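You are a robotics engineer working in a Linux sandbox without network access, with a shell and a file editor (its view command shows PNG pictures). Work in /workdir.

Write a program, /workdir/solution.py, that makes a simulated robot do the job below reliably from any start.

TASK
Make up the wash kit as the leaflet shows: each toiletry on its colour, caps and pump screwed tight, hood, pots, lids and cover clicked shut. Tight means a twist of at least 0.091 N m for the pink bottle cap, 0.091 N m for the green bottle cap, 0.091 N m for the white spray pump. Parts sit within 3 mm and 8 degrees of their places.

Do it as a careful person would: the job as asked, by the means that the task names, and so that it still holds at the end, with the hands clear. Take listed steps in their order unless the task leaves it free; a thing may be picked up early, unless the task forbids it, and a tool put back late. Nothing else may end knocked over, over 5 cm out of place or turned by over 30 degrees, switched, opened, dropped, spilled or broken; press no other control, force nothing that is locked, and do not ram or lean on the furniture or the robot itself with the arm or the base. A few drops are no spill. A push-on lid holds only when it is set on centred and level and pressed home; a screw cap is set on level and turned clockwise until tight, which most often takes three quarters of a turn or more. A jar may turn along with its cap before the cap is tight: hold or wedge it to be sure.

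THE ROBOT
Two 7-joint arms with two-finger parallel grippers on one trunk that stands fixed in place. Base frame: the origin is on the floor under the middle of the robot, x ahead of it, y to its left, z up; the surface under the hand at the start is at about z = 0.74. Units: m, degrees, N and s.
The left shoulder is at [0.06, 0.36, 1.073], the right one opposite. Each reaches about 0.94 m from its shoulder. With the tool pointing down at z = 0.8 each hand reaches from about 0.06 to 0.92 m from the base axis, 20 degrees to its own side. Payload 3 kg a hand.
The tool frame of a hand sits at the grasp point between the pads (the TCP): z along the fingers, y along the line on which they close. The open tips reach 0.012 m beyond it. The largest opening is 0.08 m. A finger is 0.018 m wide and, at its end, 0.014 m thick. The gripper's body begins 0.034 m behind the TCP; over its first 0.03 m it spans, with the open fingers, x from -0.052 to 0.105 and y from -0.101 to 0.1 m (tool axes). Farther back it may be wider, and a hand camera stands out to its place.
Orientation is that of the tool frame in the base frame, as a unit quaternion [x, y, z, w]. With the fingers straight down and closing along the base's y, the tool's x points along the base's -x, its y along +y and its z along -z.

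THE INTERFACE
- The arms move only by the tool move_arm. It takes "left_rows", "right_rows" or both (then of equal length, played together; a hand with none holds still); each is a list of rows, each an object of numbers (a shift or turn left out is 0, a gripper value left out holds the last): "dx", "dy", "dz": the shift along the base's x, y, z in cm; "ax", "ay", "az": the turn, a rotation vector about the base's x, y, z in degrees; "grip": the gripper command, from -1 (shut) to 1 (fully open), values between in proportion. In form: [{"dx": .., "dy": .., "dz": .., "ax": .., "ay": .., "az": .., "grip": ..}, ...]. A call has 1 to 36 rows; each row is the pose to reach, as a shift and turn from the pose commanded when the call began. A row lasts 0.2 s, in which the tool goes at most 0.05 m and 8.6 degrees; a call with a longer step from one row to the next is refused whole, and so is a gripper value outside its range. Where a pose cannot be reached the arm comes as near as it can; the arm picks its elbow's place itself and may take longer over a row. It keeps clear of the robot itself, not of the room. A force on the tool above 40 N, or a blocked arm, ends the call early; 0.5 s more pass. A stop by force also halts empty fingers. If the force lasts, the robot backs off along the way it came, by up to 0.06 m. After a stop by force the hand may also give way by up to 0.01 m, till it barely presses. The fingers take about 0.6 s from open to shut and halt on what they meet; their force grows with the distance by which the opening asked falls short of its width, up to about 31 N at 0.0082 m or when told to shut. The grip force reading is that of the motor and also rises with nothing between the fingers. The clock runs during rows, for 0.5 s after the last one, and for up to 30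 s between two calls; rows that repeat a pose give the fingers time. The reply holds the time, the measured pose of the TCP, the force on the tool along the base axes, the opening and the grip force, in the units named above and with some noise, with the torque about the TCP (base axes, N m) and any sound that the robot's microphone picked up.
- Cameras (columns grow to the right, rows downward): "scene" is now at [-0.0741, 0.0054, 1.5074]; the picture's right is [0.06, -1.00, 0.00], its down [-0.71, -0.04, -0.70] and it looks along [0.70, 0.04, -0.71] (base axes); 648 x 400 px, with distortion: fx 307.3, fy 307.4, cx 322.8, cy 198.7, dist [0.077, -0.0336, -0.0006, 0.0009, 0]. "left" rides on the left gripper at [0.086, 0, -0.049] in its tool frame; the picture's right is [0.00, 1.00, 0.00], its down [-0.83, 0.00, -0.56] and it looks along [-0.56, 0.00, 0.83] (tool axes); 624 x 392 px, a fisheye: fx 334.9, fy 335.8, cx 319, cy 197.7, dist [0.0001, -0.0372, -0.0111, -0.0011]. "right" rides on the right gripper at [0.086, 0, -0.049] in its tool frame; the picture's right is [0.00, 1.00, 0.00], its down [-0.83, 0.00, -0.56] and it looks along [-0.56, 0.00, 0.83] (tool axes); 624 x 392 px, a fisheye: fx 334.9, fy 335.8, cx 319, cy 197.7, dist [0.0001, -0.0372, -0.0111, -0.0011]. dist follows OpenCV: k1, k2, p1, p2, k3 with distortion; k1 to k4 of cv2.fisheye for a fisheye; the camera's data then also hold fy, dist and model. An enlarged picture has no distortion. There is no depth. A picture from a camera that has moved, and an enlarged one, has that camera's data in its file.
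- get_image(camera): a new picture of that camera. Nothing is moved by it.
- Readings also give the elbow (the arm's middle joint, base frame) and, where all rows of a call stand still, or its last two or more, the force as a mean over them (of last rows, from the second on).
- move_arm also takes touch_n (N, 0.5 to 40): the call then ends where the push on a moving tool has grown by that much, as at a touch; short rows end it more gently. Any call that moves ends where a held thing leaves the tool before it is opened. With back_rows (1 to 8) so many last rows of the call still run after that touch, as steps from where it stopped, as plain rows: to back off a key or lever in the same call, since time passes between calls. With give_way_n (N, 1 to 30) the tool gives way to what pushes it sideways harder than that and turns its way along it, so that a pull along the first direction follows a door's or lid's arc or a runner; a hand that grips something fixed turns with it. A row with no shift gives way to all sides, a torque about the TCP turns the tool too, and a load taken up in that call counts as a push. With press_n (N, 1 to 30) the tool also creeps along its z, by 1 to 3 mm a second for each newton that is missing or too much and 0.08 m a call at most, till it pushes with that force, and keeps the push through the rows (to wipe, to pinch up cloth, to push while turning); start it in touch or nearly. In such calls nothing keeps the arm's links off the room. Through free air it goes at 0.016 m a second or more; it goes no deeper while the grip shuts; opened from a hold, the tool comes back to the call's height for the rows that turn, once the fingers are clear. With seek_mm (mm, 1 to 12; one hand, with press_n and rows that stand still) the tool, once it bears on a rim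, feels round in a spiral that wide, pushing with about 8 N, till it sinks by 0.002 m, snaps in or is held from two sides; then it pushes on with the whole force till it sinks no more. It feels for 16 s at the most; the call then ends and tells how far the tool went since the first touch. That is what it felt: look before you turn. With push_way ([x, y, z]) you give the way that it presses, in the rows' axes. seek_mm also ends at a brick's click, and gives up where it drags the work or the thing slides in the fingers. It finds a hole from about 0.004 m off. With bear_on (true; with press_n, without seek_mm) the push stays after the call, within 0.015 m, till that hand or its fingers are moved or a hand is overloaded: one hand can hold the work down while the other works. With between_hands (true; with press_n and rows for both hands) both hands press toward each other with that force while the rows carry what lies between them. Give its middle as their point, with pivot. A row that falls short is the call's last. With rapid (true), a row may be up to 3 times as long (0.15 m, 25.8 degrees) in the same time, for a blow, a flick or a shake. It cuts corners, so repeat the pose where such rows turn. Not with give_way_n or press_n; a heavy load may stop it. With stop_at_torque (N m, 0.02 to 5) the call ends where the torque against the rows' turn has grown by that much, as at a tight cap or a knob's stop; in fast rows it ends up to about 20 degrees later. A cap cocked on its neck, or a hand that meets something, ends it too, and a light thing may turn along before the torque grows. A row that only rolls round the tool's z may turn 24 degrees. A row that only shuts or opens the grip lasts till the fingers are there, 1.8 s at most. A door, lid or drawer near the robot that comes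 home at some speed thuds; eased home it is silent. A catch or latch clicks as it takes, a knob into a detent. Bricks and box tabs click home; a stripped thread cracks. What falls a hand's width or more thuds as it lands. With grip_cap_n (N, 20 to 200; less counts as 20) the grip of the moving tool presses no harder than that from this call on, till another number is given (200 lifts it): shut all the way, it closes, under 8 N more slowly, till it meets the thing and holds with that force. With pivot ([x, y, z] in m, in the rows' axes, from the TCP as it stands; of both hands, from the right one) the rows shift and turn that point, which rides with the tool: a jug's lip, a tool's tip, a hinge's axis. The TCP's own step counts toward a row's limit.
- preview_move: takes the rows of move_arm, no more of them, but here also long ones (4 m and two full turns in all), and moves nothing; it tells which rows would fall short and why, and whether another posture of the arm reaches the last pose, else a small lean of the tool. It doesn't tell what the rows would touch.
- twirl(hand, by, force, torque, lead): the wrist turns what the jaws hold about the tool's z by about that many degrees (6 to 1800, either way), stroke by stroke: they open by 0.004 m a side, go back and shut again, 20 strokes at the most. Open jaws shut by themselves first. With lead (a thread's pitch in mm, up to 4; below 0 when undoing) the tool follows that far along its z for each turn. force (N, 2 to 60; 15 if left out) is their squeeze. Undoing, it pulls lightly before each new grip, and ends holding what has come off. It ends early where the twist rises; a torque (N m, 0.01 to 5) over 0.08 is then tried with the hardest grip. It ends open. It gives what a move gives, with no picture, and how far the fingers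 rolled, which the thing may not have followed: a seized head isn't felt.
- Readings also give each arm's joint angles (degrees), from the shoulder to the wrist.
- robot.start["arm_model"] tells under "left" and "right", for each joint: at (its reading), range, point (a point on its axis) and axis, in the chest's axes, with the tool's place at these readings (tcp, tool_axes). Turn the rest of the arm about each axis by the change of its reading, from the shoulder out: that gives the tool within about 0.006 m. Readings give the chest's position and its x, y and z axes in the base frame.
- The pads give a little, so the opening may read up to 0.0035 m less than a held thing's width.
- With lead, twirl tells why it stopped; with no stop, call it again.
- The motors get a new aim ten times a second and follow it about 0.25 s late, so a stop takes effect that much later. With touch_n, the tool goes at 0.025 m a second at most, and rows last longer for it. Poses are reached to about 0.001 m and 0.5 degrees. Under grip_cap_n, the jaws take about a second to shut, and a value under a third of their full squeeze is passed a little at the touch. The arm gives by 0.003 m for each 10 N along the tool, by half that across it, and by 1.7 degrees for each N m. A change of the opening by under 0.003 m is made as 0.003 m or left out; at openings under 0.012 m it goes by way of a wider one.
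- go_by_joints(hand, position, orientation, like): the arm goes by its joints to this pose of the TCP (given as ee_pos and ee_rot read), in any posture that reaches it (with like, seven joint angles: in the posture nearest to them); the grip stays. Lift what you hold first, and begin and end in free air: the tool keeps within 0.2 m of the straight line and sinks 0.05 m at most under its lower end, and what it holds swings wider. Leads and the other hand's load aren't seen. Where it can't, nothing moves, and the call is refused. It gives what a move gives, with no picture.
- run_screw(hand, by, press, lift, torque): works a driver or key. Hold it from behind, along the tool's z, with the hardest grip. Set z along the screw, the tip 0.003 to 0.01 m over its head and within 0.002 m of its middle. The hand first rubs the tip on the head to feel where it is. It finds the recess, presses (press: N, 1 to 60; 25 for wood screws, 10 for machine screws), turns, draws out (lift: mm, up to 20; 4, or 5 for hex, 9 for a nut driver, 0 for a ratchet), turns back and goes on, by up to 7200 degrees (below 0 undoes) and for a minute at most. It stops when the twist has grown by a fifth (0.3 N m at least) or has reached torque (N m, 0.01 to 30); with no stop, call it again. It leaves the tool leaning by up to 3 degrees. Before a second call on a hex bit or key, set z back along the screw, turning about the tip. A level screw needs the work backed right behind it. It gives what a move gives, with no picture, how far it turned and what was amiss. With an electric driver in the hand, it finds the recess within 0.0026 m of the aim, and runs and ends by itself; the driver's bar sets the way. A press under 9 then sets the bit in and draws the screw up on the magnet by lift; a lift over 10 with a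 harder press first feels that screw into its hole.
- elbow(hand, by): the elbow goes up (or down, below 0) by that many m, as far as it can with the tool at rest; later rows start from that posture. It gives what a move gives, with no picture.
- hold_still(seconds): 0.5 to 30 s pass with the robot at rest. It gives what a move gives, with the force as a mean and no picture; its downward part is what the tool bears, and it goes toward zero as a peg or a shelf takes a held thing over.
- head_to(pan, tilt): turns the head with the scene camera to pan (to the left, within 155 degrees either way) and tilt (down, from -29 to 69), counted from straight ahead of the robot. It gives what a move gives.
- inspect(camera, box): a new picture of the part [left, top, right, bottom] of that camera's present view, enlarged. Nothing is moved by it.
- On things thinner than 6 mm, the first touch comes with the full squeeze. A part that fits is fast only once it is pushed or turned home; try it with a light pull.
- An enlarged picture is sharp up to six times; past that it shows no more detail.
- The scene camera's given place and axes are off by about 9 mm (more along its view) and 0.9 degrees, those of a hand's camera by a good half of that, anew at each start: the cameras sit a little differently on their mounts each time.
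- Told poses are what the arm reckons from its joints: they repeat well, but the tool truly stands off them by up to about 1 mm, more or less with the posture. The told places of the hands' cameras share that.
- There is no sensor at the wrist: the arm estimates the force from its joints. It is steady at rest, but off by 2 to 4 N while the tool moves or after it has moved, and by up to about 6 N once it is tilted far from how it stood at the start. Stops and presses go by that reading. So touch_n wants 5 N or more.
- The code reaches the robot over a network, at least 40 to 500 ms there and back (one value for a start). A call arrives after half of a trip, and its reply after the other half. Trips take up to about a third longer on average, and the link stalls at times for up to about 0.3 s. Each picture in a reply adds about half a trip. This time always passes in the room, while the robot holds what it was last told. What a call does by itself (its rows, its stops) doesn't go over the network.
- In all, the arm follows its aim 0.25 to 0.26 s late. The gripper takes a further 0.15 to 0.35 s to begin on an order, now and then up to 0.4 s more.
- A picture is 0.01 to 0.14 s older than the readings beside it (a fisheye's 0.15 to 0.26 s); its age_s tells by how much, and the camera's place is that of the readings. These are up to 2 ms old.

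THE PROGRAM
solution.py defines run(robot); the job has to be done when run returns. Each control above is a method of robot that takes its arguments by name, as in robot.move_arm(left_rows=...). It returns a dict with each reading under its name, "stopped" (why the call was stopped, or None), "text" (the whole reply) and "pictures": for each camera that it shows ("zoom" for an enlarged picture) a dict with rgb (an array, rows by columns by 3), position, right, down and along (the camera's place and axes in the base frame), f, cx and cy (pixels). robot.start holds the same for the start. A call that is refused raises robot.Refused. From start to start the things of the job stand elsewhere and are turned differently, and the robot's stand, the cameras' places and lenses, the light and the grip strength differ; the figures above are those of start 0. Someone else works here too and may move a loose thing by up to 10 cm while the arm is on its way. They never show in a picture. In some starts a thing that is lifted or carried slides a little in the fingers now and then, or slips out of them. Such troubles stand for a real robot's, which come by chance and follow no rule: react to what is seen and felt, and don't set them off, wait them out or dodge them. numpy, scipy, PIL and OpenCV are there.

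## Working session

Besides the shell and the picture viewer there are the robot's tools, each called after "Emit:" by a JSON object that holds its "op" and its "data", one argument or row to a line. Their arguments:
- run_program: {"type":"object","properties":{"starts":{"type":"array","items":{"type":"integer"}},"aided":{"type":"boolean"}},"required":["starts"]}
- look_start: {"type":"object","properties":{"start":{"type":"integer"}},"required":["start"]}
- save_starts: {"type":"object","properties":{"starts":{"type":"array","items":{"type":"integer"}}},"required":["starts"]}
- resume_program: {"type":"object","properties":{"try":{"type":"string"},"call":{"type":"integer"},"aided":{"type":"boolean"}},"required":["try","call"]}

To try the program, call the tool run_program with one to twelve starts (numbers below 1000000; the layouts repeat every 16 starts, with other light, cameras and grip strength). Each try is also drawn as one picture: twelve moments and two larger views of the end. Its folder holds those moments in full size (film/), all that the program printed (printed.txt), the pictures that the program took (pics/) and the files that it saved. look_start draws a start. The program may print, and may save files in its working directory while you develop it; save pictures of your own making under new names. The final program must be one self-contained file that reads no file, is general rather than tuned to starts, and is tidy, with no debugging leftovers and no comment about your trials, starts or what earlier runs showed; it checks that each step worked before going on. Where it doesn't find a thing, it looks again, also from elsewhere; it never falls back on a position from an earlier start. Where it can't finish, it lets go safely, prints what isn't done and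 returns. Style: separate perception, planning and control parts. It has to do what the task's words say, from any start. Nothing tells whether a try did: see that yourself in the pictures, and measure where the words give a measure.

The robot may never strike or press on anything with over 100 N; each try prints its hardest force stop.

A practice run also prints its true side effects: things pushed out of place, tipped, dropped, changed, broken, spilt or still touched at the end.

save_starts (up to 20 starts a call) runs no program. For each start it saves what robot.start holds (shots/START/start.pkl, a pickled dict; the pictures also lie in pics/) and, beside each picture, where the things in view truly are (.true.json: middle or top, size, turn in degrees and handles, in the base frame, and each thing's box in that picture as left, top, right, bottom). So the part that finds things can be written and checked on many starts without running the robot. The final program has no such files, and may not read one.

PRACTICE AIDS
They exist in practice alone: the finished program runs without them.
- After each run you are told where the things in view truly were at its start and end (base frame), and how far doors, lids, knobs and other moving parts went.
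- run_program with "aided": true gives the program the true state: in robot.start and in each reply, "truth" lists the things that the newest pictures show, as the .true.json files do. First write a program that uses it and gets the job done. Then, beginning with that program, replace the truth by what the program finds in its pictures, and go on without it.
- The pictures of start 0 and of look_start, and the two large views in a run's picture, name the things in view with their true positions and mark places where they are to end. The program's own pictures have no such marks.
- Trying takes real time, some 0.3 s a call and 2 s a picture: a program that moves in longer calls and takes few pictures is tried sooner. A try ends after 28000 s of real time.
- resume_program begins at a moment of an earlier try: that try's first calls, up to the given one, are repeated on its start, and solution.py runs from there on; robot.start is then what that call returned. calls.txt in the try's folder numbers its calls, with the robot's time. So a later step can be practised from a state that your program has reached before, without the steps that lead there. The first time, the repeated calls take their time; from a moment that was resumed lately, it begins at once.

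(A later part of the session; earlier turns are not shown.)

```bash
cd /workdir && wc -l src/* && ls runs | tail -20
```

```text
  108 src/0_head.py
  180 src/1_parts.py
  409 src/2_perception.py
  400 src/3_planning.py
  574 src/4_control.py
  181 src/5_job.py
 1852 total
035_start5
035_start6
035_start7
035_start8
035_start9
036_start5
037_start5
038_start5
039_start16
039_start17
039_start18
039_start19
039_start22
039_start23
039_start24
039_start25
039_start26
039_start27
039_start28
039_start29
```

```bash
cd /workdir && cat src/0_head.py src/1_parts.py
```

```text
"""Makes up the travel wash kit in the leaflet's order, with two arms and their hand cameras.

Lengths are in mm, angles in degrees; a pose is a 4 x 4 matrix in the base frame.
The parts: geometry, the kit's shapes, perception, planning, control, and the job itself.
"""
import itertools
from dataclasses import dataclass, replace

import cv2
import numpy as np
from scipy.ndimage import gaussian_filter1d, maximum_filter1d, uniform_filter1d
from scipy.optimize import least_squares
from scipy.spatial.transform import Rotation


class Trouble(Exception):
    """A step did not work out."""


class Missing(Trouble):
    """A thing is not where it was."""

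    def __init__(self, name):
        super().__init__(f"the {name} is not where it was")
        self.name = name


class Blocked(Trouble):
    """A hand cannot get at a thing. remedy: the loose part that has to stand elsewhere, if there is one."""

    def __init__(self, name, remedy):
        super().__init__(f"there is no way to take the {name}")
        self.name, self.remedy = name, remedy


# ======================================================================================
# Geometry
# ======================================================================================

def turn(axes, angles):
    return Rotation.from_euler(axes, angles, degrees=True).as_matrix()


def make_pose(place=(0, 0, 0), rotation=np.eye(3)):
    pose = np.eye(4)
    pose[:3, :3], pose[:3, 3] = rotation, place
    return pose


def upright(x=0.0, y=0.0, z=0.0, yaw=0.0):
    return make_pose((x, y, z), turn("z", yaw))


def twist(vector):
    """The pose that shifts by vector[:3] and turns by the rotation vector vector[3:]."""
    return make_pose(vector[:3], Rotation.from_rotvec(vector[3:6], degrees=True).as_matrix())


def apply(pose, points):
    return np.asarray(points, float) @ pose[:3, :3].T + pose[:3, 3]


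def inverse(pose):
    return make_pose(-pose[:3, 3] @ pose[:3, :3], pose[:3, :3].T)


def raised(pose, height):
    return upright(z=height) @ pose


def yaw_of(pose):
    return np.degrees(np.arctan2(pose[1, 0] - pose[0, 1], pose[0, 0] + pose[1, 1]))


def bearing_of(pose):
    return np.degrees(np.arctan2(pose[1, 3], pose[0, 3]))


def righted(pose):
    return upright(*pose[:3, 3], yaw_of(pose))


def tilt_of(pose):
    return np.degrees(np.arccos(np.clip(pose[2, 2], -1, 1)))


def wrap(angle, period=360):
    return (angle + period / 2) % period - period / 2


def distance(a, b):
    return np.linalg.norm(a[:3, 3] - b[:3, 3])


def offset(a, b):
    """How far apart two poses are, seen from above."""
    return np.linalg.norm(a[:2, 3] - b[:2, 3])


def turn_between(a, b):
    """The rotation vector, in base axes, that takes pose a to pose b."""
    return Rotation.from_matrix(b[:3, :3] @ a[:3, :3].T).as_rotvec(degrees=True)


def ramp(value, zero, one):
    return np.clip((value - zero) / (one - zero), 0, 1)


# ======================================================================================
# The kit: each shape stands on its own z = 0, turned as in the case (x along the rows)
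# ======================================================================================

NOMINAL_TABLE = 740.0
FLOOR, RIM, LEDGE = 4.0, 24.0, 13.4
DOT_RADIUS = 14.95
CELLS = {"pink": (-54, 27), "green": (0, 27), "blue": (54, 27),
         "orange": (-54, -27), "yellow": (0, -27), "black": (54, -27)}
SQUARE = 5


def ring(z, a, b=None, power=2, centre=(0, 0)):
    """A level outline: an ellipse, or with a higher power a rounded square."""
    angle = np.linspace(0, 2 * np.pi, 48, endpoint=False)
    c, s = np.cos(angle), np.sin(angle)
    size = (abs(c) ** power + abs(s) ** power) ** (-1 / power)
    return np.c_[centre[0] + a * size * c, centre[1] + (b or a) * size * s, np.full(48, z)]


def rectangle(z, a, b, centre=(0, 0)):
    return np.array([(centre[0] + i * a, centre[1] + j * b, z) for i, j in ((1, 1), (-1, 1), (-1, -1), (1, -1))], float)


def lathe(*profile, power=2):
    """A convex piece from (z, half width[, half depth]) steps."""
    return np.array([ring(*step, power=power) for step in profile])


def block(z0, z1, a, b, centre=(0, 0)):
    return np.array([rectangle(z0, a, b, centre), rectangle(z1, a, b, centre)])


def bevelled(z0, z1, a, b, bevel):
    return np.array([rectangle(z, a - less, b - less) for z, less in ((z0, bevel), (z0 + bevel, 0), (z1 - bevel, 0), (z1, bevel))])


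def frame_bars(z0, z1, a, b, thickness):
    h = thickness / 2
    return ([block(z0, z1, a, h, (0, s * (b - h))) for s in (1, -1)]
            + [block(z0, z1, h, b, (s * (a - h), 0)) for s in (1, -1)])


def resample(loop, step):
    """Points at even steps round a closed line."""
    closed = np.vstack([loop, loop[:1]])
    run = np.r_[0, np.cumsum(np.linalg.norm(np.diff(closed, axis=0), axis=1))]
    at = np.linspace(0, run[-1], max(4, int(np.ceil(run[-1] / step))), endpoint=False)
    return np.stack([np.interp(at, run, closed[:, k]) for k in range(3)], axis=1)


def surface(pieces, step):
    """Points on the sides and tops of convex pieces."""
    loops = []
    for piece in pieces:
        rings = list(piece) + [0 * piece[-1] + piece[-1].mean(axis=0)]
        for low, high in zip(rings, rings[1:]):
            count = int(np.ceil(np.linalg.norm(high - low, axis=1).min() / step)) or 1
            loops += [low + (high - low) * k / count for k in range(count)]
    return np.vstack([resample(loop, step) for loop in loops])


class Shape:
    """pieces: convex pieces that show in the colour; frames: pieces of which a dark border shows;
    rims: (loop, what is inside it), seen from above; others: pieces that only take up room;
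    period: the turn after which its outline is the same (0: round); faced: it has a front all the same."""

    def __init__(self, colour, period, pieces, rims=(), others=(), frames=(), step=3.5, faced=False):
        self.colour, self.period = colour, period
        self.pieces, self.rims, self.frames = list(pieces), list(rims), list(frames)
        self.symmetry = 360 if faced else period
        self.points = surface(self.pieces + list(others), step)
        corners = np.vstack([p.reshape(-1, 3) for p in self.pieces] + [loop for loop, _ in self.rims])
        self.corners = np.vstack([corners] + [p.reshape(-1, 3) for p in self.frames])
        self.middle = (corners.min(axis=0) + corners.max(axis=0)) / 2
        self.radius = np.linalg.norm(corners - self.middle, axis=1).max()
        self.height = self.points[:, 2].max()
        self.box = np.c_[self.points.min(axis=0), self.points.max(axis=0)].reshape(1, 6)


def bottle_shape(colour):
    return Shape(colour, 0, [lathe((0, 20), (56.5, 20), (62.5, 10)), lathe((62.5, 10), (73.9, 10), (74.7, 9.2))],
                 [(ring(74.7, 6.9), "hollow")], faced=True)


def pot_shape(colour):
    return Shape(colour, 0, [lathe((0, 21.4), (20.3, 21.6)), lathe((20.3, 18.2), (25.4, 18.2), (26.2, 17.2))],
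                 [(ring(26.2, 15.3), "hollow")])


def cap_shape(colour, radius, height, bevel):
    return Shape(colour, 0, [lathe((0, radius), (height - bevel, radius), (height, radius - bevel))])


def divider_shape(half_length):
    return Shape("navy", 180, [bevelled(0, 19.1, half_length, 1.6, 0.8)])


CASE = Shape("grey", 360, [],
             [(ring(FLOOR, DOT_RADIUS, centre=cell), colour) for colour, cell in CELLS.items()]
             + [(rectangle(RIM - 0.2, 79.1, 52.05), "hollow")],
             frame_bars(0, RIM, 82, 55, 3) + frame_bars(11, LEDGE, 85.7, 58.6, 3.6))
DIVIDERS = LONG_DIVIDER, SHORT_DIVIDER = divider_shape(78.5), divider_shape(51.5)
NOZZLE = Shape("white", 0, [lathe((8.0, 10), (9.7, 10)), lathe((9.7, 4.6), (16.1, 2.9))],
               [(ring(16.2, 1.2), "hollow")], [lathe((0, 6.9), (8, 6.9))], step=2.5)
PUMP = Shape("white", 0, [lathe((53.5, 13.6), (68.4, 13.7)), lathe((68.4, 9), (73.7, 9)), lathe((73.7, 6.5), (86.2, 6.5))],
             others=[lathe((0, 2), (53.5, 2))])
HOLDER = Shape("yellow", 90, [lathe((0, 22.8), (8.3, 23), power=SQUARE),
                              lathe((8.3, 20.3), (14.8, 20.3), (15.5, 19.5), power=SQUARE)],
               [(ring(15.4, 17.4, power=SQUARE), "hollow")])
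SOAP = Shape("soap", 90, [lathe((0, 13.4), (3, 16.4), (18.1, 16.4), (21.1, 13.4), power=SQUARE)])
SOAP_LID = Shape("yellow", 90, [lathe((0, 23.1), (19.3, 23.2), (20.9, 21.6), power=SQUARE)])
TUBE = Shape("black", 180, [lathe((37.3, 12.7, 11.2), (52, 14.2, 9.4)), lathe((52, 14.2, 9.4), (68, 16.2, 5.1)),
                            lathe((68, 16.2, 5.1), (82.7, 19, 0.6))],
             others=[lathe((0, 16.5), (15, 14.5), (17, 13), (37, 13)), block(83, 89, 19, 1)], faced=True)
COVER = Shape("navy", 180, [bevelled(96.7, 114.2, 29.4, 7, 1.4)], others=[block(0, 98.3, 85.8, 58.9)],
              frames=[block(0, 7.9, 85.8, 58.9)], step=6)
RACK = Shape("wood", 360, [block(0, 8, 96, 58)], step=6)
STAND = Shape("wood", 360, [block(0, 8, 96, 26)], others=[lathe((8, 8), (65, 8)) + (67, 0, 0)], step=5)
LEAFLET_SLOPE = np.array([130.0, 0.0, 268.0])

SHAPES = {
    "long divider": LONG_DIVIDER, "first short divider": SHORT_DIVIDER, "second short divider": SHORT_DIVIDER,
    "pink bottle": bottle_shape("pink"), "green bottle": bottle_shape("green"), "blue bottle": bottle_shape("blue"),
    "first nozzle": NOZZLE, "second nozzle": NOZZLE, "pump": PUMP,
    "pink cap": cap_shape("pink", 13.7, 22.9, 1), "green cap": cap_shape("green", 13.7, 22.9, 1),
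    "hood": cap_shape("blue", 11.8, 22.7, 0.8),
    "orange pot": pot_shape("orange"), "soap holder": HOLDER, "tube": TUBE,
    "soap": SOAP, "purple pot": pot_shape("purple"),
    "soap lid": SOAP_LID, "pot lid": cap_shape("purple", 21.7, 12.3, 1.7), "cover": COVER,
    "case": CASE, "rack": RACK, "stand": STAND,
}
IN_CELLS = {"pink": "pink bottle", "green": "green bottle", "blue": "blue bottle",
            "orange": "orange pot", "yellow": "soap holder", "black": "tube"}
BOARDS = {  # where the parts that come on a board sit on it
    "rack": {"long divider": upright(0, 40, 8), "first short divider": upright(0, 0, 8), "second short divider": upright(0, -40, 8)},
    "stand": {"first nozzle": upright(-69.3, 0, 8), "second nozzle": upright(-11.2, 0, 8), "pump": upright(67, 0, 12)},
}


@dataclass
class Fitting:
    """How a part goes onto its base. entry: how far above its seat it has to be in line; rest: how far above
    it it lies before it is fastened; handle: the part by which it can be lifted afterwards, with all under it;
    mark: the part that shows the seat better than the base does."""
    base: str
    seat: np.ndarray
    entry: float
    fastening: str = None
    rest: float = 0.0
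    handle: str = None
    mark: str = None


def in_slots(x, yaw):
    return Fitting("case", upright(x, 0, FLOOR, yaw), RIM - FLOOR, rest=4)


def in_cell(colour, handle=None):
    return Fitting("case", upright(*CELLS[colour], FLOOR), RIM - FLOOR, handle=handle)


FITTINGS = {
    "long divider": in_slots(0, 0), "first short divider": in_slots(-27, 90), "second short divider": in_slots(27, 90),
    "pink bottle": in_cell("pink"), "green bottle": in_cell("green"), "blue bottle": in_cell("blue"),
    "first nozzle": Fitting("pink bottle", upright(z=66.7), 8, "push", 1),
    "second nozzle": Fitting("green bottle", upright(z=66.7), 8, "push", 1),
    "pump": Fitting("blue bottle", upright(z=9.5), 66, "screw", 5, "pump"),
    "pink cap": Fitting("pink bottle", upright(z=63), 20, "screw", 5.5, "pink cap", "first nozzle"),
    "green cap": Fitting("green bottle", upright(z=63), 20, "screw", 5.5, "green cap", "second nozzle"),
    "hood": Fitting("pump", upright(z=68.4), 18, "click", 1, "hood"),
    "soap holder": in_cell("yellow"), "orange pot": in_cell("orange"), "tube": in_cell("black", "tube"),
    "soap": Fitting("soap holder", upright(z=2), 14, mark="case"),
    "purple pot": Fitting("orange pot", upright(z=20.3), 6, "press", 1, "purple pot"),
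    "soap lid": Fitting("soap holder", upright(z=8.3), 15, "press", 1, mark="case"),
    "pot lid": Fitting("purple pot", upright(z=20.3), 6, "press", 1, "purple pot"),
    "cover": Fitting("case", upright(z=LEDGE), 92, "click", 1.3),
}
```

```bash
cd /workdir && cat src/2_perception.py
```

```text
# ======================================================================================
# Perception
# ======================================================================================

TABLE_TINT = np.array([1.05, 1.0, 0.86], np.float32)
HUES = {  # hue, its tolerance, least and greatest saturation
    "pink": (340, 20, 0.22, 1.1), "soap": (0, 26, 0.10, 0.36), "green": (120, 35, 0.22, 1.1),
    "blue": (210, 22, 0.26, 1.1), "navy": (212, 26, 0.16, 1.1), "purple": (275, 30, 0.16, 1.1),
    "orange": (26, 7.5, 0.58, 1.1), "yellow": (47, 8, 0.48, 1.1),
}


def likeness(rgb, colour):
    """0 to 1: how well pixels (balanced, table brightness near 1) show a colour."""
    hsv = cv2.cvtColor(np.ascontiguousarray(rgb, np.float32), cv2.COLOR_RGB2HSV)
    hue, saturation, value = hsv[..., 0], hsv[..., 1], hsv[..., 2]
    if colour == "black":
        return ramp(value, 0.42, 0.30) * ramp(saturation * value, 0.13, 0.08)
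    if colour == "white":
        return ramp(saturation, 0.155, 0.115) * ramp(value, 0.5, 0.65)
    if colour == "pale":
        return ramp(saturation, 0.3, 0.1) * ramp(value, 0.35, 0.55)
    if colour == "paper":
        return ramp(saturation, 0.155, 0.125) * ramp(value, 0.8, 0.9)
    middle, tolerance, least, most = HUES[colour]
    like = (ramp(abs(wrap(hue - middle)), 1.2 * tolerance, 0.8 * tolerance) * ramp(value, 0.04, 0.1)
            * ramp(saturation, 0.85 * least, 1.15 * least) * ramp(saturation, most + 0.05, most - 0.05))
    return np.maximum(like, ramp(value, 0.32, 0.24) * ramp(saturation * value, 0.1, 0.06)) if colour == "navy" else like


def told_pose(picture):
    axes = np.array([picture["right"], picture["down"], picture["along"]]).T
    return make_pose(1000 * np.array(picture["position"]), Rotation.from_matrix(axes).as_matrix())


class Camera:
    """A hand's camera, with what has been learnt of its mount, lens and colour cast."""

    def __init__(self, picture, tool):
        self.lens = picture
        self.told_mount = inverse(tool) @ told_pose(picture)
        self.mount_error, self.focus, self.gain = np.eye(4), 1.0, None

    @property
    def mount(self):
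        return self.told_mount @ self.mount_error

    def balance(self, rgb):
        """Learns the colour cast from a picture that is mostly table."""
        pixels = rgb.reshape(-1, 3).astype(np.float32)
        table = pixels[(pixels.max(axis=1) < 248) & (pixels[:, 1] > 0.7 * np.median(pixels[:, 1]))
                       & (pixels[:, 2] < 0.95 * pixels[:, 1])]
        self.gain = TABLE_TINT / np.median(table / table[:, 1:2], axis=0)

    def box_round(self, tool, points):
        """The part of the fisheye picture that holds the points."""
        local = apply(inverse(tool @ self.mount), points)
        aside = np.hypot(local[:, 0], local[:, 1]) + 1e-9
        angle = np.minimum(np.arctan2(aside, local[:, 2]), 1.0)
        bent = angle * np.polyval(list(self.lens["dist"])[::-1] + [1], angle ** 2)
        pixels = local[:, :2] * (self.lens["f"] * bent / aside)[:, None] + (self.lens["cx"], self.lens["cy"])
        size = np.array(self.lens["rgb"].shape[1::-1])
        low = np.clip(pixels.min(axis=0), 0, size - 60)
        high = np.clip(np.maximum(pixels.max(axis=0), low + 60), 0, size)
        return [int(v) for v in (*low, *high)]


class View:
    """An enlarged picture, which has no distortion."""

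    def __init__(self, picture, camera):
        if camera.gain is None:
            camera.balance(picture["rgb"])
        self.picture, self.camera, self.told = picture, camera, told_pose(picture)
        image = cv2.GaussianBlur(picture["rgb"].astype(np.float32), (0, 0), 0.8) * camera.gain
        self.image = image / np.percentile(image[::4, ::4, 1], 80)
        self.size = np.array(image.shape[1::-1])
        self.centre = np.array([picture["cx"], picture["cy"]])

    @property
    def pose(self):
        return self.told @ self.camera.mount_error

    @property
    def focal(self):
        return self.picture["f"] * self.camera.focus

    def project(self, points):
        local = apply(inverse(self.pose), points)
        return self.centre + self.focal * local[..., :2] / np.maximum(local[..., 2:], 5)

    def depth(self, points):
        return apply(inverse(self.pose), points)[..., 2]

    def scale(self, point):
        """Pixels for each mm at a point."""
        return self.focal / max(self.depth(point), 5)

    def on_level(self, pixel, z):
        eye = self.pose
        ray = eye[:3, :3] @ np.r_[(np.asarray(pixel) - self.centre) / self.focal, 1]
        return eye[:3, 3] + ray * (z - eye[2, 3]) / min(ray[2], -0.05)

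    def holds(self, pixels, margin=0):
        return ((pixels >= margin) & (pixels < self.size - margin)).all(axis=-1)

    def sample(self, pixels):
        pixels = pixels.astype(np.float32)
        return cv2.remap(self.image, pixels[..., 0], pixels[..., 1], cv2.INTER_LINEAR, borderMode=cv2.BORDER_REPLICATE)

    def hidden(self, points, clutter):
        """Which of the points lie behind a cloud of other points."""
        if clutter is None or not len(points):
            return np.zeros(len(points), bool)
        cell = 2.5 * self.scale(points.mean(axis=0))
        nearest = np.full((self.size / cell).astype(int) + 1, 1e4, np.float32)
        pixels, depth = self.project(clutter), self.depth(clutter)
        seen = self.holds(pixels) & (depth > 20)
        np.minimum.at(nearest, tuple((pixels[seen] / cell).astype(int).T), depth[seen])
        nearest = cv2.morphologyEx(nearest, cv2.MORPH_OPEN, np.ones((3, 3)))
        index = (np.clip(self.project(points), 0, self.size - 1) / cell).astype(int)
        return nearest[tuple(index.T)] < self.depth(points) - 4


@dataclass
class Edges:
    """Points on a shape's outline (in its own frame), and where a picture shows them."""
    points: np.ndarray
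    normals: np.ndarray
    pixels: np.ndarray
    strength: np.ndarray

    def misfit(self, view, pose):
        """How far, in mm, each point lies outside its edge in the picture."""
        places = apply(pose, self.points)
        return ((view.project(places) - self.pixels) * self.normals).sum(axis=1) * view.depth(places) / view.focal


@dataclass
class Sighting:
    pose: np.ndarray
    support: float
    edges: Edges = None


def outline(view, shape, pose, clutter=None):
    """The points of a shape at which a picture should show edges, their outward normals, and what lies inside."""
    loops = []
    for k, piece in enumerate(shape.pieces + shape.frames):
        corners = piece.reshape(-1, 3)
        hull = cv2.convexHull(view.project(apply(pose, corners)).astype(np.float32), returnPoints=False)
        loops.append((corners[hull[:, 0]], shape.colour if k < len(shape.pieces) else "hollow"))
    hulls = [view.project(apply(pose, loop)).astype(np.float32) for loop, _ in loops[:len(shape.pieces)]]
    points, normals, kinds = [], [], []
    for k, (loop, kind) in enumerate(loops + shape.rims):
        length = np.linalg.norm(loop - np.roll(loop, 1, axis=0), axis=1).sum()
        local = resample(loop, np.clip(shape.radius / 18, length / 100, length / 16))
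        pixels = view.project(apply(pose, local))
        way = np.roll(pixels, -1, axis=0) - np.roll(pixels, 1, axis=0)
        way *= np.sign(cv2.contourArea(pixels.astype(np.float32), True)) / (np.linalg.norm(way, axis=1)[:, None] + 1e-9)
        keep = view.holds(pixels, 4)
        for m, hull in enumerate(hulls if k < len(loops) else []):
            if m != k:
                keep &= [cv2.pointPolygonTest(hull, tuple(pixel), True) < -1 for pixel in pixels]
        points.append(local[keep])
        normals.append(way[keep, ::-1] * (1, -1))
        kinds += [kind] * keep.sum()
    points, normals, kinds = np.vstack(points), np.vstack(normals), np.array(kinds)
    seen = ~view.hidden(apply(pose, points), clutter)
    return points[seen], normals[seen], kinds[seen]


def edge_scores(view, pixels, normals, kinds, steps):
    """For steps along each normal: how much the picture there looks like the edge that is expected."""
    strips = view.sample(pixels[:, None] + steps[None, :, None] * normals[:, None])
    slope = gaussian_filter1d(strips, 2, axis=1, order=1) / (uniform_filter1d(strips.max(axis=2), 9, axis=1) + 0.15)[..., None]
    scores = np.linalg.norm(slope, axis=2)
    for kind in set(kinds):
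        rows = kinds == kind
        if kind == "hollow":
            scores[rows] *= slope[rows].sum(axis=2) > 0
        else:
            like = uniform_filter1d(likeness(strips[rows], "pale" if kind == "white" else kind), 5, axis=1)
            scores[rows] *= np.roll(like, 6, axis=1) * (1 - 0.7 * np.roll(like, -6, axis=1))
    scores[:, :6] = scores[:, -6:] = 0
    return np.sqrt(scores / (scores + 0.04))


def match_edges(view, shape, pose, span, clutter=None, vote=False):
    """Finds the shape's edges within span mm; with vote, round the common shift that suits most of them."""
    points, normals, kinds = outline(view, shape, pose, clutter)
    if len(points) < 12:
        return None
    pixels = view.project(apply(pose, points))
    reach = max(span * view.scale(apply(pose, shape.middle)), 2.0)
    steps = np.arange(-np.ceil(1.5 * reach) - 4, np.ceil(1.5 * reach) + 4.1, 0.5)
    scores = edge_scores(view, pixels, normals, kinds, steps)
    rows, expected = np.arange(len(points)), np.zeros(len(points))
    if vote:
        grid = np.linspace(-reach, reach, 21)
        shifts = np.array(list(itertools.product(grid, grid)))
        broad = maximum_filter1d(scores, int(reach / 3) | 1, axis=1)
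        columns = np.rint(2 * (shifts @ normals.T - steps[0])).astype(int)
        votes = (broad[rows, columns] ** 2).sum(axis=1) * (1 - 0.05 * (shifts ** 2).sum(axis=1) / reach ** 2)
        expected, reach = normals @ shifts[votes.argmax()], max(reach / 3, 2.0)
    best = (scores * np.exp(-0.5 * ((steps - expected[:, None]) / reach) ** 4)).argmax(axis=1)
    return Edges(points, normals, pixels + steps[best, None] * normals, ramp(scores[rows, best], 0.15, 0.45))


def fit_shape(view, shape, guess, sigma, span, clutter=None, about=None):
    """Refines a pose on a picture's edges. sigma tells how far it may shift and turn, in the frame given by about."""
    middle = apply(guess, shape.middle)
    about = make_pose(middle) if about is None else about
    sigma = np.array(sigma, float)
    change = np.zeros(6)

    def moved(vector):
        return about @ twist(vector) @ inverse(about) @ guess

    fine = max(0.25, 1.0 / view.scale(middle))
    for k, width in enumerate((span, max(span / 3, 3 * fine), 3 * fine, 2 * fine)):
        edges = match_edges(view, shape, moved(change), width, clutter, vote=k == 0)
        if edges is None:
            return Sighting(guess, 0.0)
        for softness in (1.0, 0.5, 0.3, 0.3):
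            misfit = edges.misfit(view, moved(change))
            slopes = np.stack([(edges.misfit(view, moved(change + 0.01 * e)) - misfit) / 0.01 for e in np.eye(6)], axis=1)
            weights = edges.strength / (1 + (misfit / (softness * width)) ** 2) ** 2 * 12 / len(misfit) / (0.4 * fine) ** 2
            normal = slopes.T @ (slopes * weights[:, None]) + np.diag(sigma ** -2)
            change -= np.linalg.solve(normal, slopes.T @ (weights * misfit) + change / sigma ** 2)
    close = abs(edges.misfit(view, moved(change))) < 1.6 * fine
    return Sighting(moved(change), float(np.mean(close * edges.strength)), edges)


def standing(shape, shift=10.0, height=0.3):
    """The sigma of a thing that stands on a known level."""
    return shift, shift, height, 0.05, 0.05, 10.0 if shape.period else 0.01


def silhouette(view, shape, pose, shrink):
    """A template that rewards the shape's colour inside its outline and punishes it round about."""
    hulls = [cv2.convexHull(view.project(apply(pose, piece.reshape(-1, 3))).astype(np.float32))[:, 0] * shrink
             for piece in shape.pieces]
    corner = np.floor(np.vstack(hulls).min(axis=0)) - 5
    inside = np.zeros((np.vstack(hulls).max(axis=0) - corner + 6).astype(int)[::-1], np.uint8)
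    for hull in hulls:
        cv2.fillConvexPoly(inside, np.rint(16 * (hull - corner)).astype(np.int32), 1, shift=4)
    border = cv2.dilate(inside, np.ones((9, 9))) - cv2.dilate(inside, np.ones((3, 3)))
    return (inside / inside.sum() - border / border.sum()).astype(np.float32), corner


def rough_places(view, shape, level, yaws):
    """Poses, best first, at which a standing shape covers a patch of its colour."""
    mask = likeness(view.image, shape.colour)
    _, _, stats, centres = cv2.connectedComponentsWithStats((mask > 0.5).astype(np.uint8))
    found = []
    for (left, top, width, height, area), centre in zip(stats[1:], centres[1:]):
        middle = view.on_level(centre, level + shape.middle[2])
        extent = shape.radius * view.scale(middle)
        if area < max(12, 0.03 * extent ** 2) or view.depth(middle) > 900:
            continue
        shrink = min(1.0, max(24 / extent, 1.0 / view.scale(middle)))
        small = cv2.resize(mask, None, fx=shrink, fy=shrink, interpolation=cv2.INTER_AREA)
        options = []
        for yaw in yaws:
            pose = upright(*middle[:2], level, yaw)
            for _ in range(2):
                template, corner = silhouette(view, shape, pose, shrink)
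                rim = np.array(template.shape[::-1])
                if rim.max() > 700:
                    break
                padded = cv2.copyMakeBorder(small, rim[1], rim[1], rim[0], rim[0], cv2.BORDER_CONSTANT)
                low = (np.array([left, top]) * shrink).astype(int)
                high = (np.array([left + width, top + height]) * shrink).astype(int) + 2 * rim
                response = cv2.matchTemplate(padded[low[1]:high[1], low[0]:high[0]], template, cv2.TM_CCORR)
                _, score, _, at = cv2.minMaxLoc(response)
                anchor = apply(pose, shape.middle)
                place = view.on_level(view.project(anchor) + (low + at - rim - corner) / shrink, anchor[2])
                pose = upright(*(place - anchor)[:2]) @ pose
                if np.linalg.norm(place - anchor) < 0.3 * shape.radius:
                    options.append((score, pose))
                    break
        found += sorted(options, key=lambda option: -option[0])[:1]
    return [pose for score, pose in sorted(found, key=lambda option: -option[0]) if score > 0.3]


def detect(view, shape, level, clutter=None, most=4):
    """Sightings of a standing shape anywhere in a picture, best first."""
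    yaws = np.arange(0, shape.period, 270 / shape.radius) - 90 - shape.period / 2 if shape.period else [-90]
    sightings = []
    for pose in rough_places(view, shape, level, yaws)[:most]:
        if view.holds(view.project(apply(pose, shape.corners))).mean() > 0.7:
            sightings.append(fit_shape(view, shape, pose, standing(shape), 4, clutter))
    return sorted(sightings, key=lambda sighting: -sighting.support)


def candidates(views, shape, level):
    """Distinct poses on the table, best first, at which any of the views shows a standing shape."""
    places = []
    for sighting in sorted((s for view in views for s in detect(view, shape, level)), key=lambda s: -s.support):
        if sighting.support > 0.5 and 480 < sighting.pose[0, 3] < 1020 and all(distance(sighting.pose, p) > 5 for p in places):
            places.append(righted(sighting.pose))
    return places


def board_candidates(views, slots, level, yaws=()):
    """Poses of a board at which one of the parts in its slots is where a view shows such a part."""
    seen = {SHAPES[name]: level + slot[2, 3] for name, slot in slots.items()}
    seen = {shape: candidates(views, shape, height)[:5] for shape, height in seen.items()}
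    pairs = [(slot, pose, SHAPES[name].period) for name, slot in slots.items() for pose in seen[SHAPES[name]]]
    boards = []
    for slot, pose, period in pairs:
        turns = [yaw_of(pose), yaw_of(pose) + period] if period else [
            bearing_of(other - pose) - bearing_of(other_slot - slot) for other_slot, other, _ in pairs
            if other_slot is not slot and abs(offset(other, pose) - offset(other_slot, slot)) < 5] + list(yaws)
        for board in (upright(*pose[:3, 3], yaw) @ inverse(slot) for yaw in turns):
            if all(distance(board, known) > 5 or abs(wrap(yaw_of(board) - yaw_of(known))) > 5 for known in boards):
                boards.append(board)
    return boards


def detect_case(view, level, slack=0.3, filled=()):
    """The case, found by the pattern of its coloured dots, or of the parts in the cells that are filled."""
    dots = {}
    for colour in CELLS:
        _, _, stats, centres = cv2.connectedComponentsWithStats((likeness(view.image, colour) > 0.5).astype(np.uint8))
        places = [view.on_level(centre, level + FLOOR) for centre in centres[1:]]
        dots[colour] = [place[:2] for place, area in zip(places, stats[1:, 4]) if 200 < area / view.scale(place) ** 2 < 1200]
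        if colour in filled:
            dots[colour] = [sighting.pose[:2, 3] for sighting in detect(view, SHAPES[IN_CELLS[colour]], level + FLOOR, most=2)]
    best, best_score = None, 2.7 if filled else 3.0
    for first, second in itertools.combinations(CELLS, 2):
        for a, b in itertools.product(dots[first], dots[second]):
            u, v = b - a, np.subtract(CELLS[second], CELLS[first])
            yaw = np.degrees(np.arctan2(u[1], u[0]) - np.arctan2(v[1], v[0]))
            pose = upright(*(a + b) / 2, level, yaw) @ upright(*-np.add(CELLS[first], CELLS[second]) / 2)
            score = sum(max([ramp(np.linalg.norm(apply(pose, (*cell, 0))[:2] - dot), 15, 3) for dot in dots[colour]] + [0])
                        for colour, cell in CELLS.items())
            if score > best_score:
                best, best_score = pose, score
    if best is None:
        return None
    walls = apply(best, CASE.points)
    sigma = (10, 10, slack, 0.1 * slack, 0.1 * slack, 5)
    rough = fit_shape(view, CASE, best, sigma, 8, walls)
    return fit_shape(view, CASE, rough.pose, sigma, 2, apply(rough.pose, CASE.points))


def calibrate(camera, sightings, level, slack):
    """Adjusts a camera's mount and focus so that its views of the case agree. Returns the case's pose and the rest error."""
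    first = sightings[0][1].pose

    def misfits(values):
        camera.mount_error, camera.focus = twist(values[:6]), 1 + values[6] / 100
        case = upright(values[7], values[8], level + slack * values[9], values[10])
        return np.concatenate([s.edges.misfit(view, case) * s.edges.strength for view, s in sightings] + [values[[6, 9]]])

    values = np.r_[np.zeros(7), first[:2, 3], 0, yaw_of(first)]
    for softness in (3.0, 0.5, 0.2):
        values = least_squares(misfits, values, loss="soft_l1", f_scale=softness).x
    error = float(np.median(abs(misfits(values))))
    return upright(values[7], values[8], level + slack * values[9], values[10]), error


def confirm(views, shape, pose, clutter):
    """A pose as all the views that show it agree on it, and how well they bear it out."""
    sightings = []
    for view in views:
        corners = apply(pose, shape.corners)
        if (view.holds(view.project(corners)) & ~view.hidden(corners, clutter)).mean() > 0.75:
            sightings.append(fit_shape(view, shape, pose, standing(shape, 2), 3, clutter))
    if not sightings:
        return Sighting(pose, 0.0)
    best = max(sightings, key=lambda sighting: sighting.support)
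    return Sighting(best.pose, (sum(s.support for s in sightings) + 0.3) / (len(sightings) + 0.5))


def leaflet_points(views, level):
    """Points on the leaflet, which leans back behind the work: a large patch of paper white."""
    feet = {}
    for view in views:
        _, labels, stats, _ = cv2.connectedComponentsWithStats((likeness(view.image, "paper")[::4, ::4] > 0.5).astype(np.uint8))
        for label in np.flatnonzero(stats[1:, 4] > 250) + 1:
            places = np.array([view.on_level(4 * pixel[::-1], level) for pixel in np.argwhere(labels == label)])
            if places[:, 0].min() > 800:
                for x, y, _ in places:
                    feet[round(y / 10)] = min(feet.get(round(y / 10), x), x)
    rise = np.linspace(0, 1, 25)[:, None] * LEAFLET_SLOPE
    return np.vstack([np.zeros((0, 3))] + [(x, 10 * k, level) + rise for k, x in feet.items() if x < 1080])


def label_yaw(view, pose, clutter):
    """The yaw of a bottle, from the edges of its label; None if neither shows."""
    angles = np.arange(0, 360, 2.0)
    around = np.c_[np.cos(np.radians(angles)), np.sin(np.radians(angles)), 0 * angles]
    foot = pose[:3, 3]
    points = foot + 20 * around[None] + np.arange(26, 50, 2)[:, None, None] * (0, 0, 1)
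    toward = view.pose[:3, 3] - foot
    facing = around[:, :2] @ toward[:2] / np.linalg.norm(toward[:2]) > 0.4
    free = facing & ~view.hidden(points.reshape(-1, 3), clutter).reshape(points.shape[:2]) & view.holds(view.project(points))
    saturation = cv2.cvtColor(view.sample(view.project(points)), cv2.COLOR_RGB2HSV)[..., 1]
    seen = free.sum(axis=0) >= 4
    white = ramp((ramp(saturation, 0.3, 0.2) * free).sum(axis=0) / np.maximum(free.sum(axis=0), 1), 0.15, 0.45)
    if not 4 < white[seen].sum() < seen.sum() - 3:
        return None
    errors = [abs((abs(wrap(angles - centre)) < 52) - white)[seen].sum() for centre in np.arange(360)]
    return wrap(np.argmin(gaussian_filter1d(errors, 1.5, mode="wrap")) + 90.0)
```

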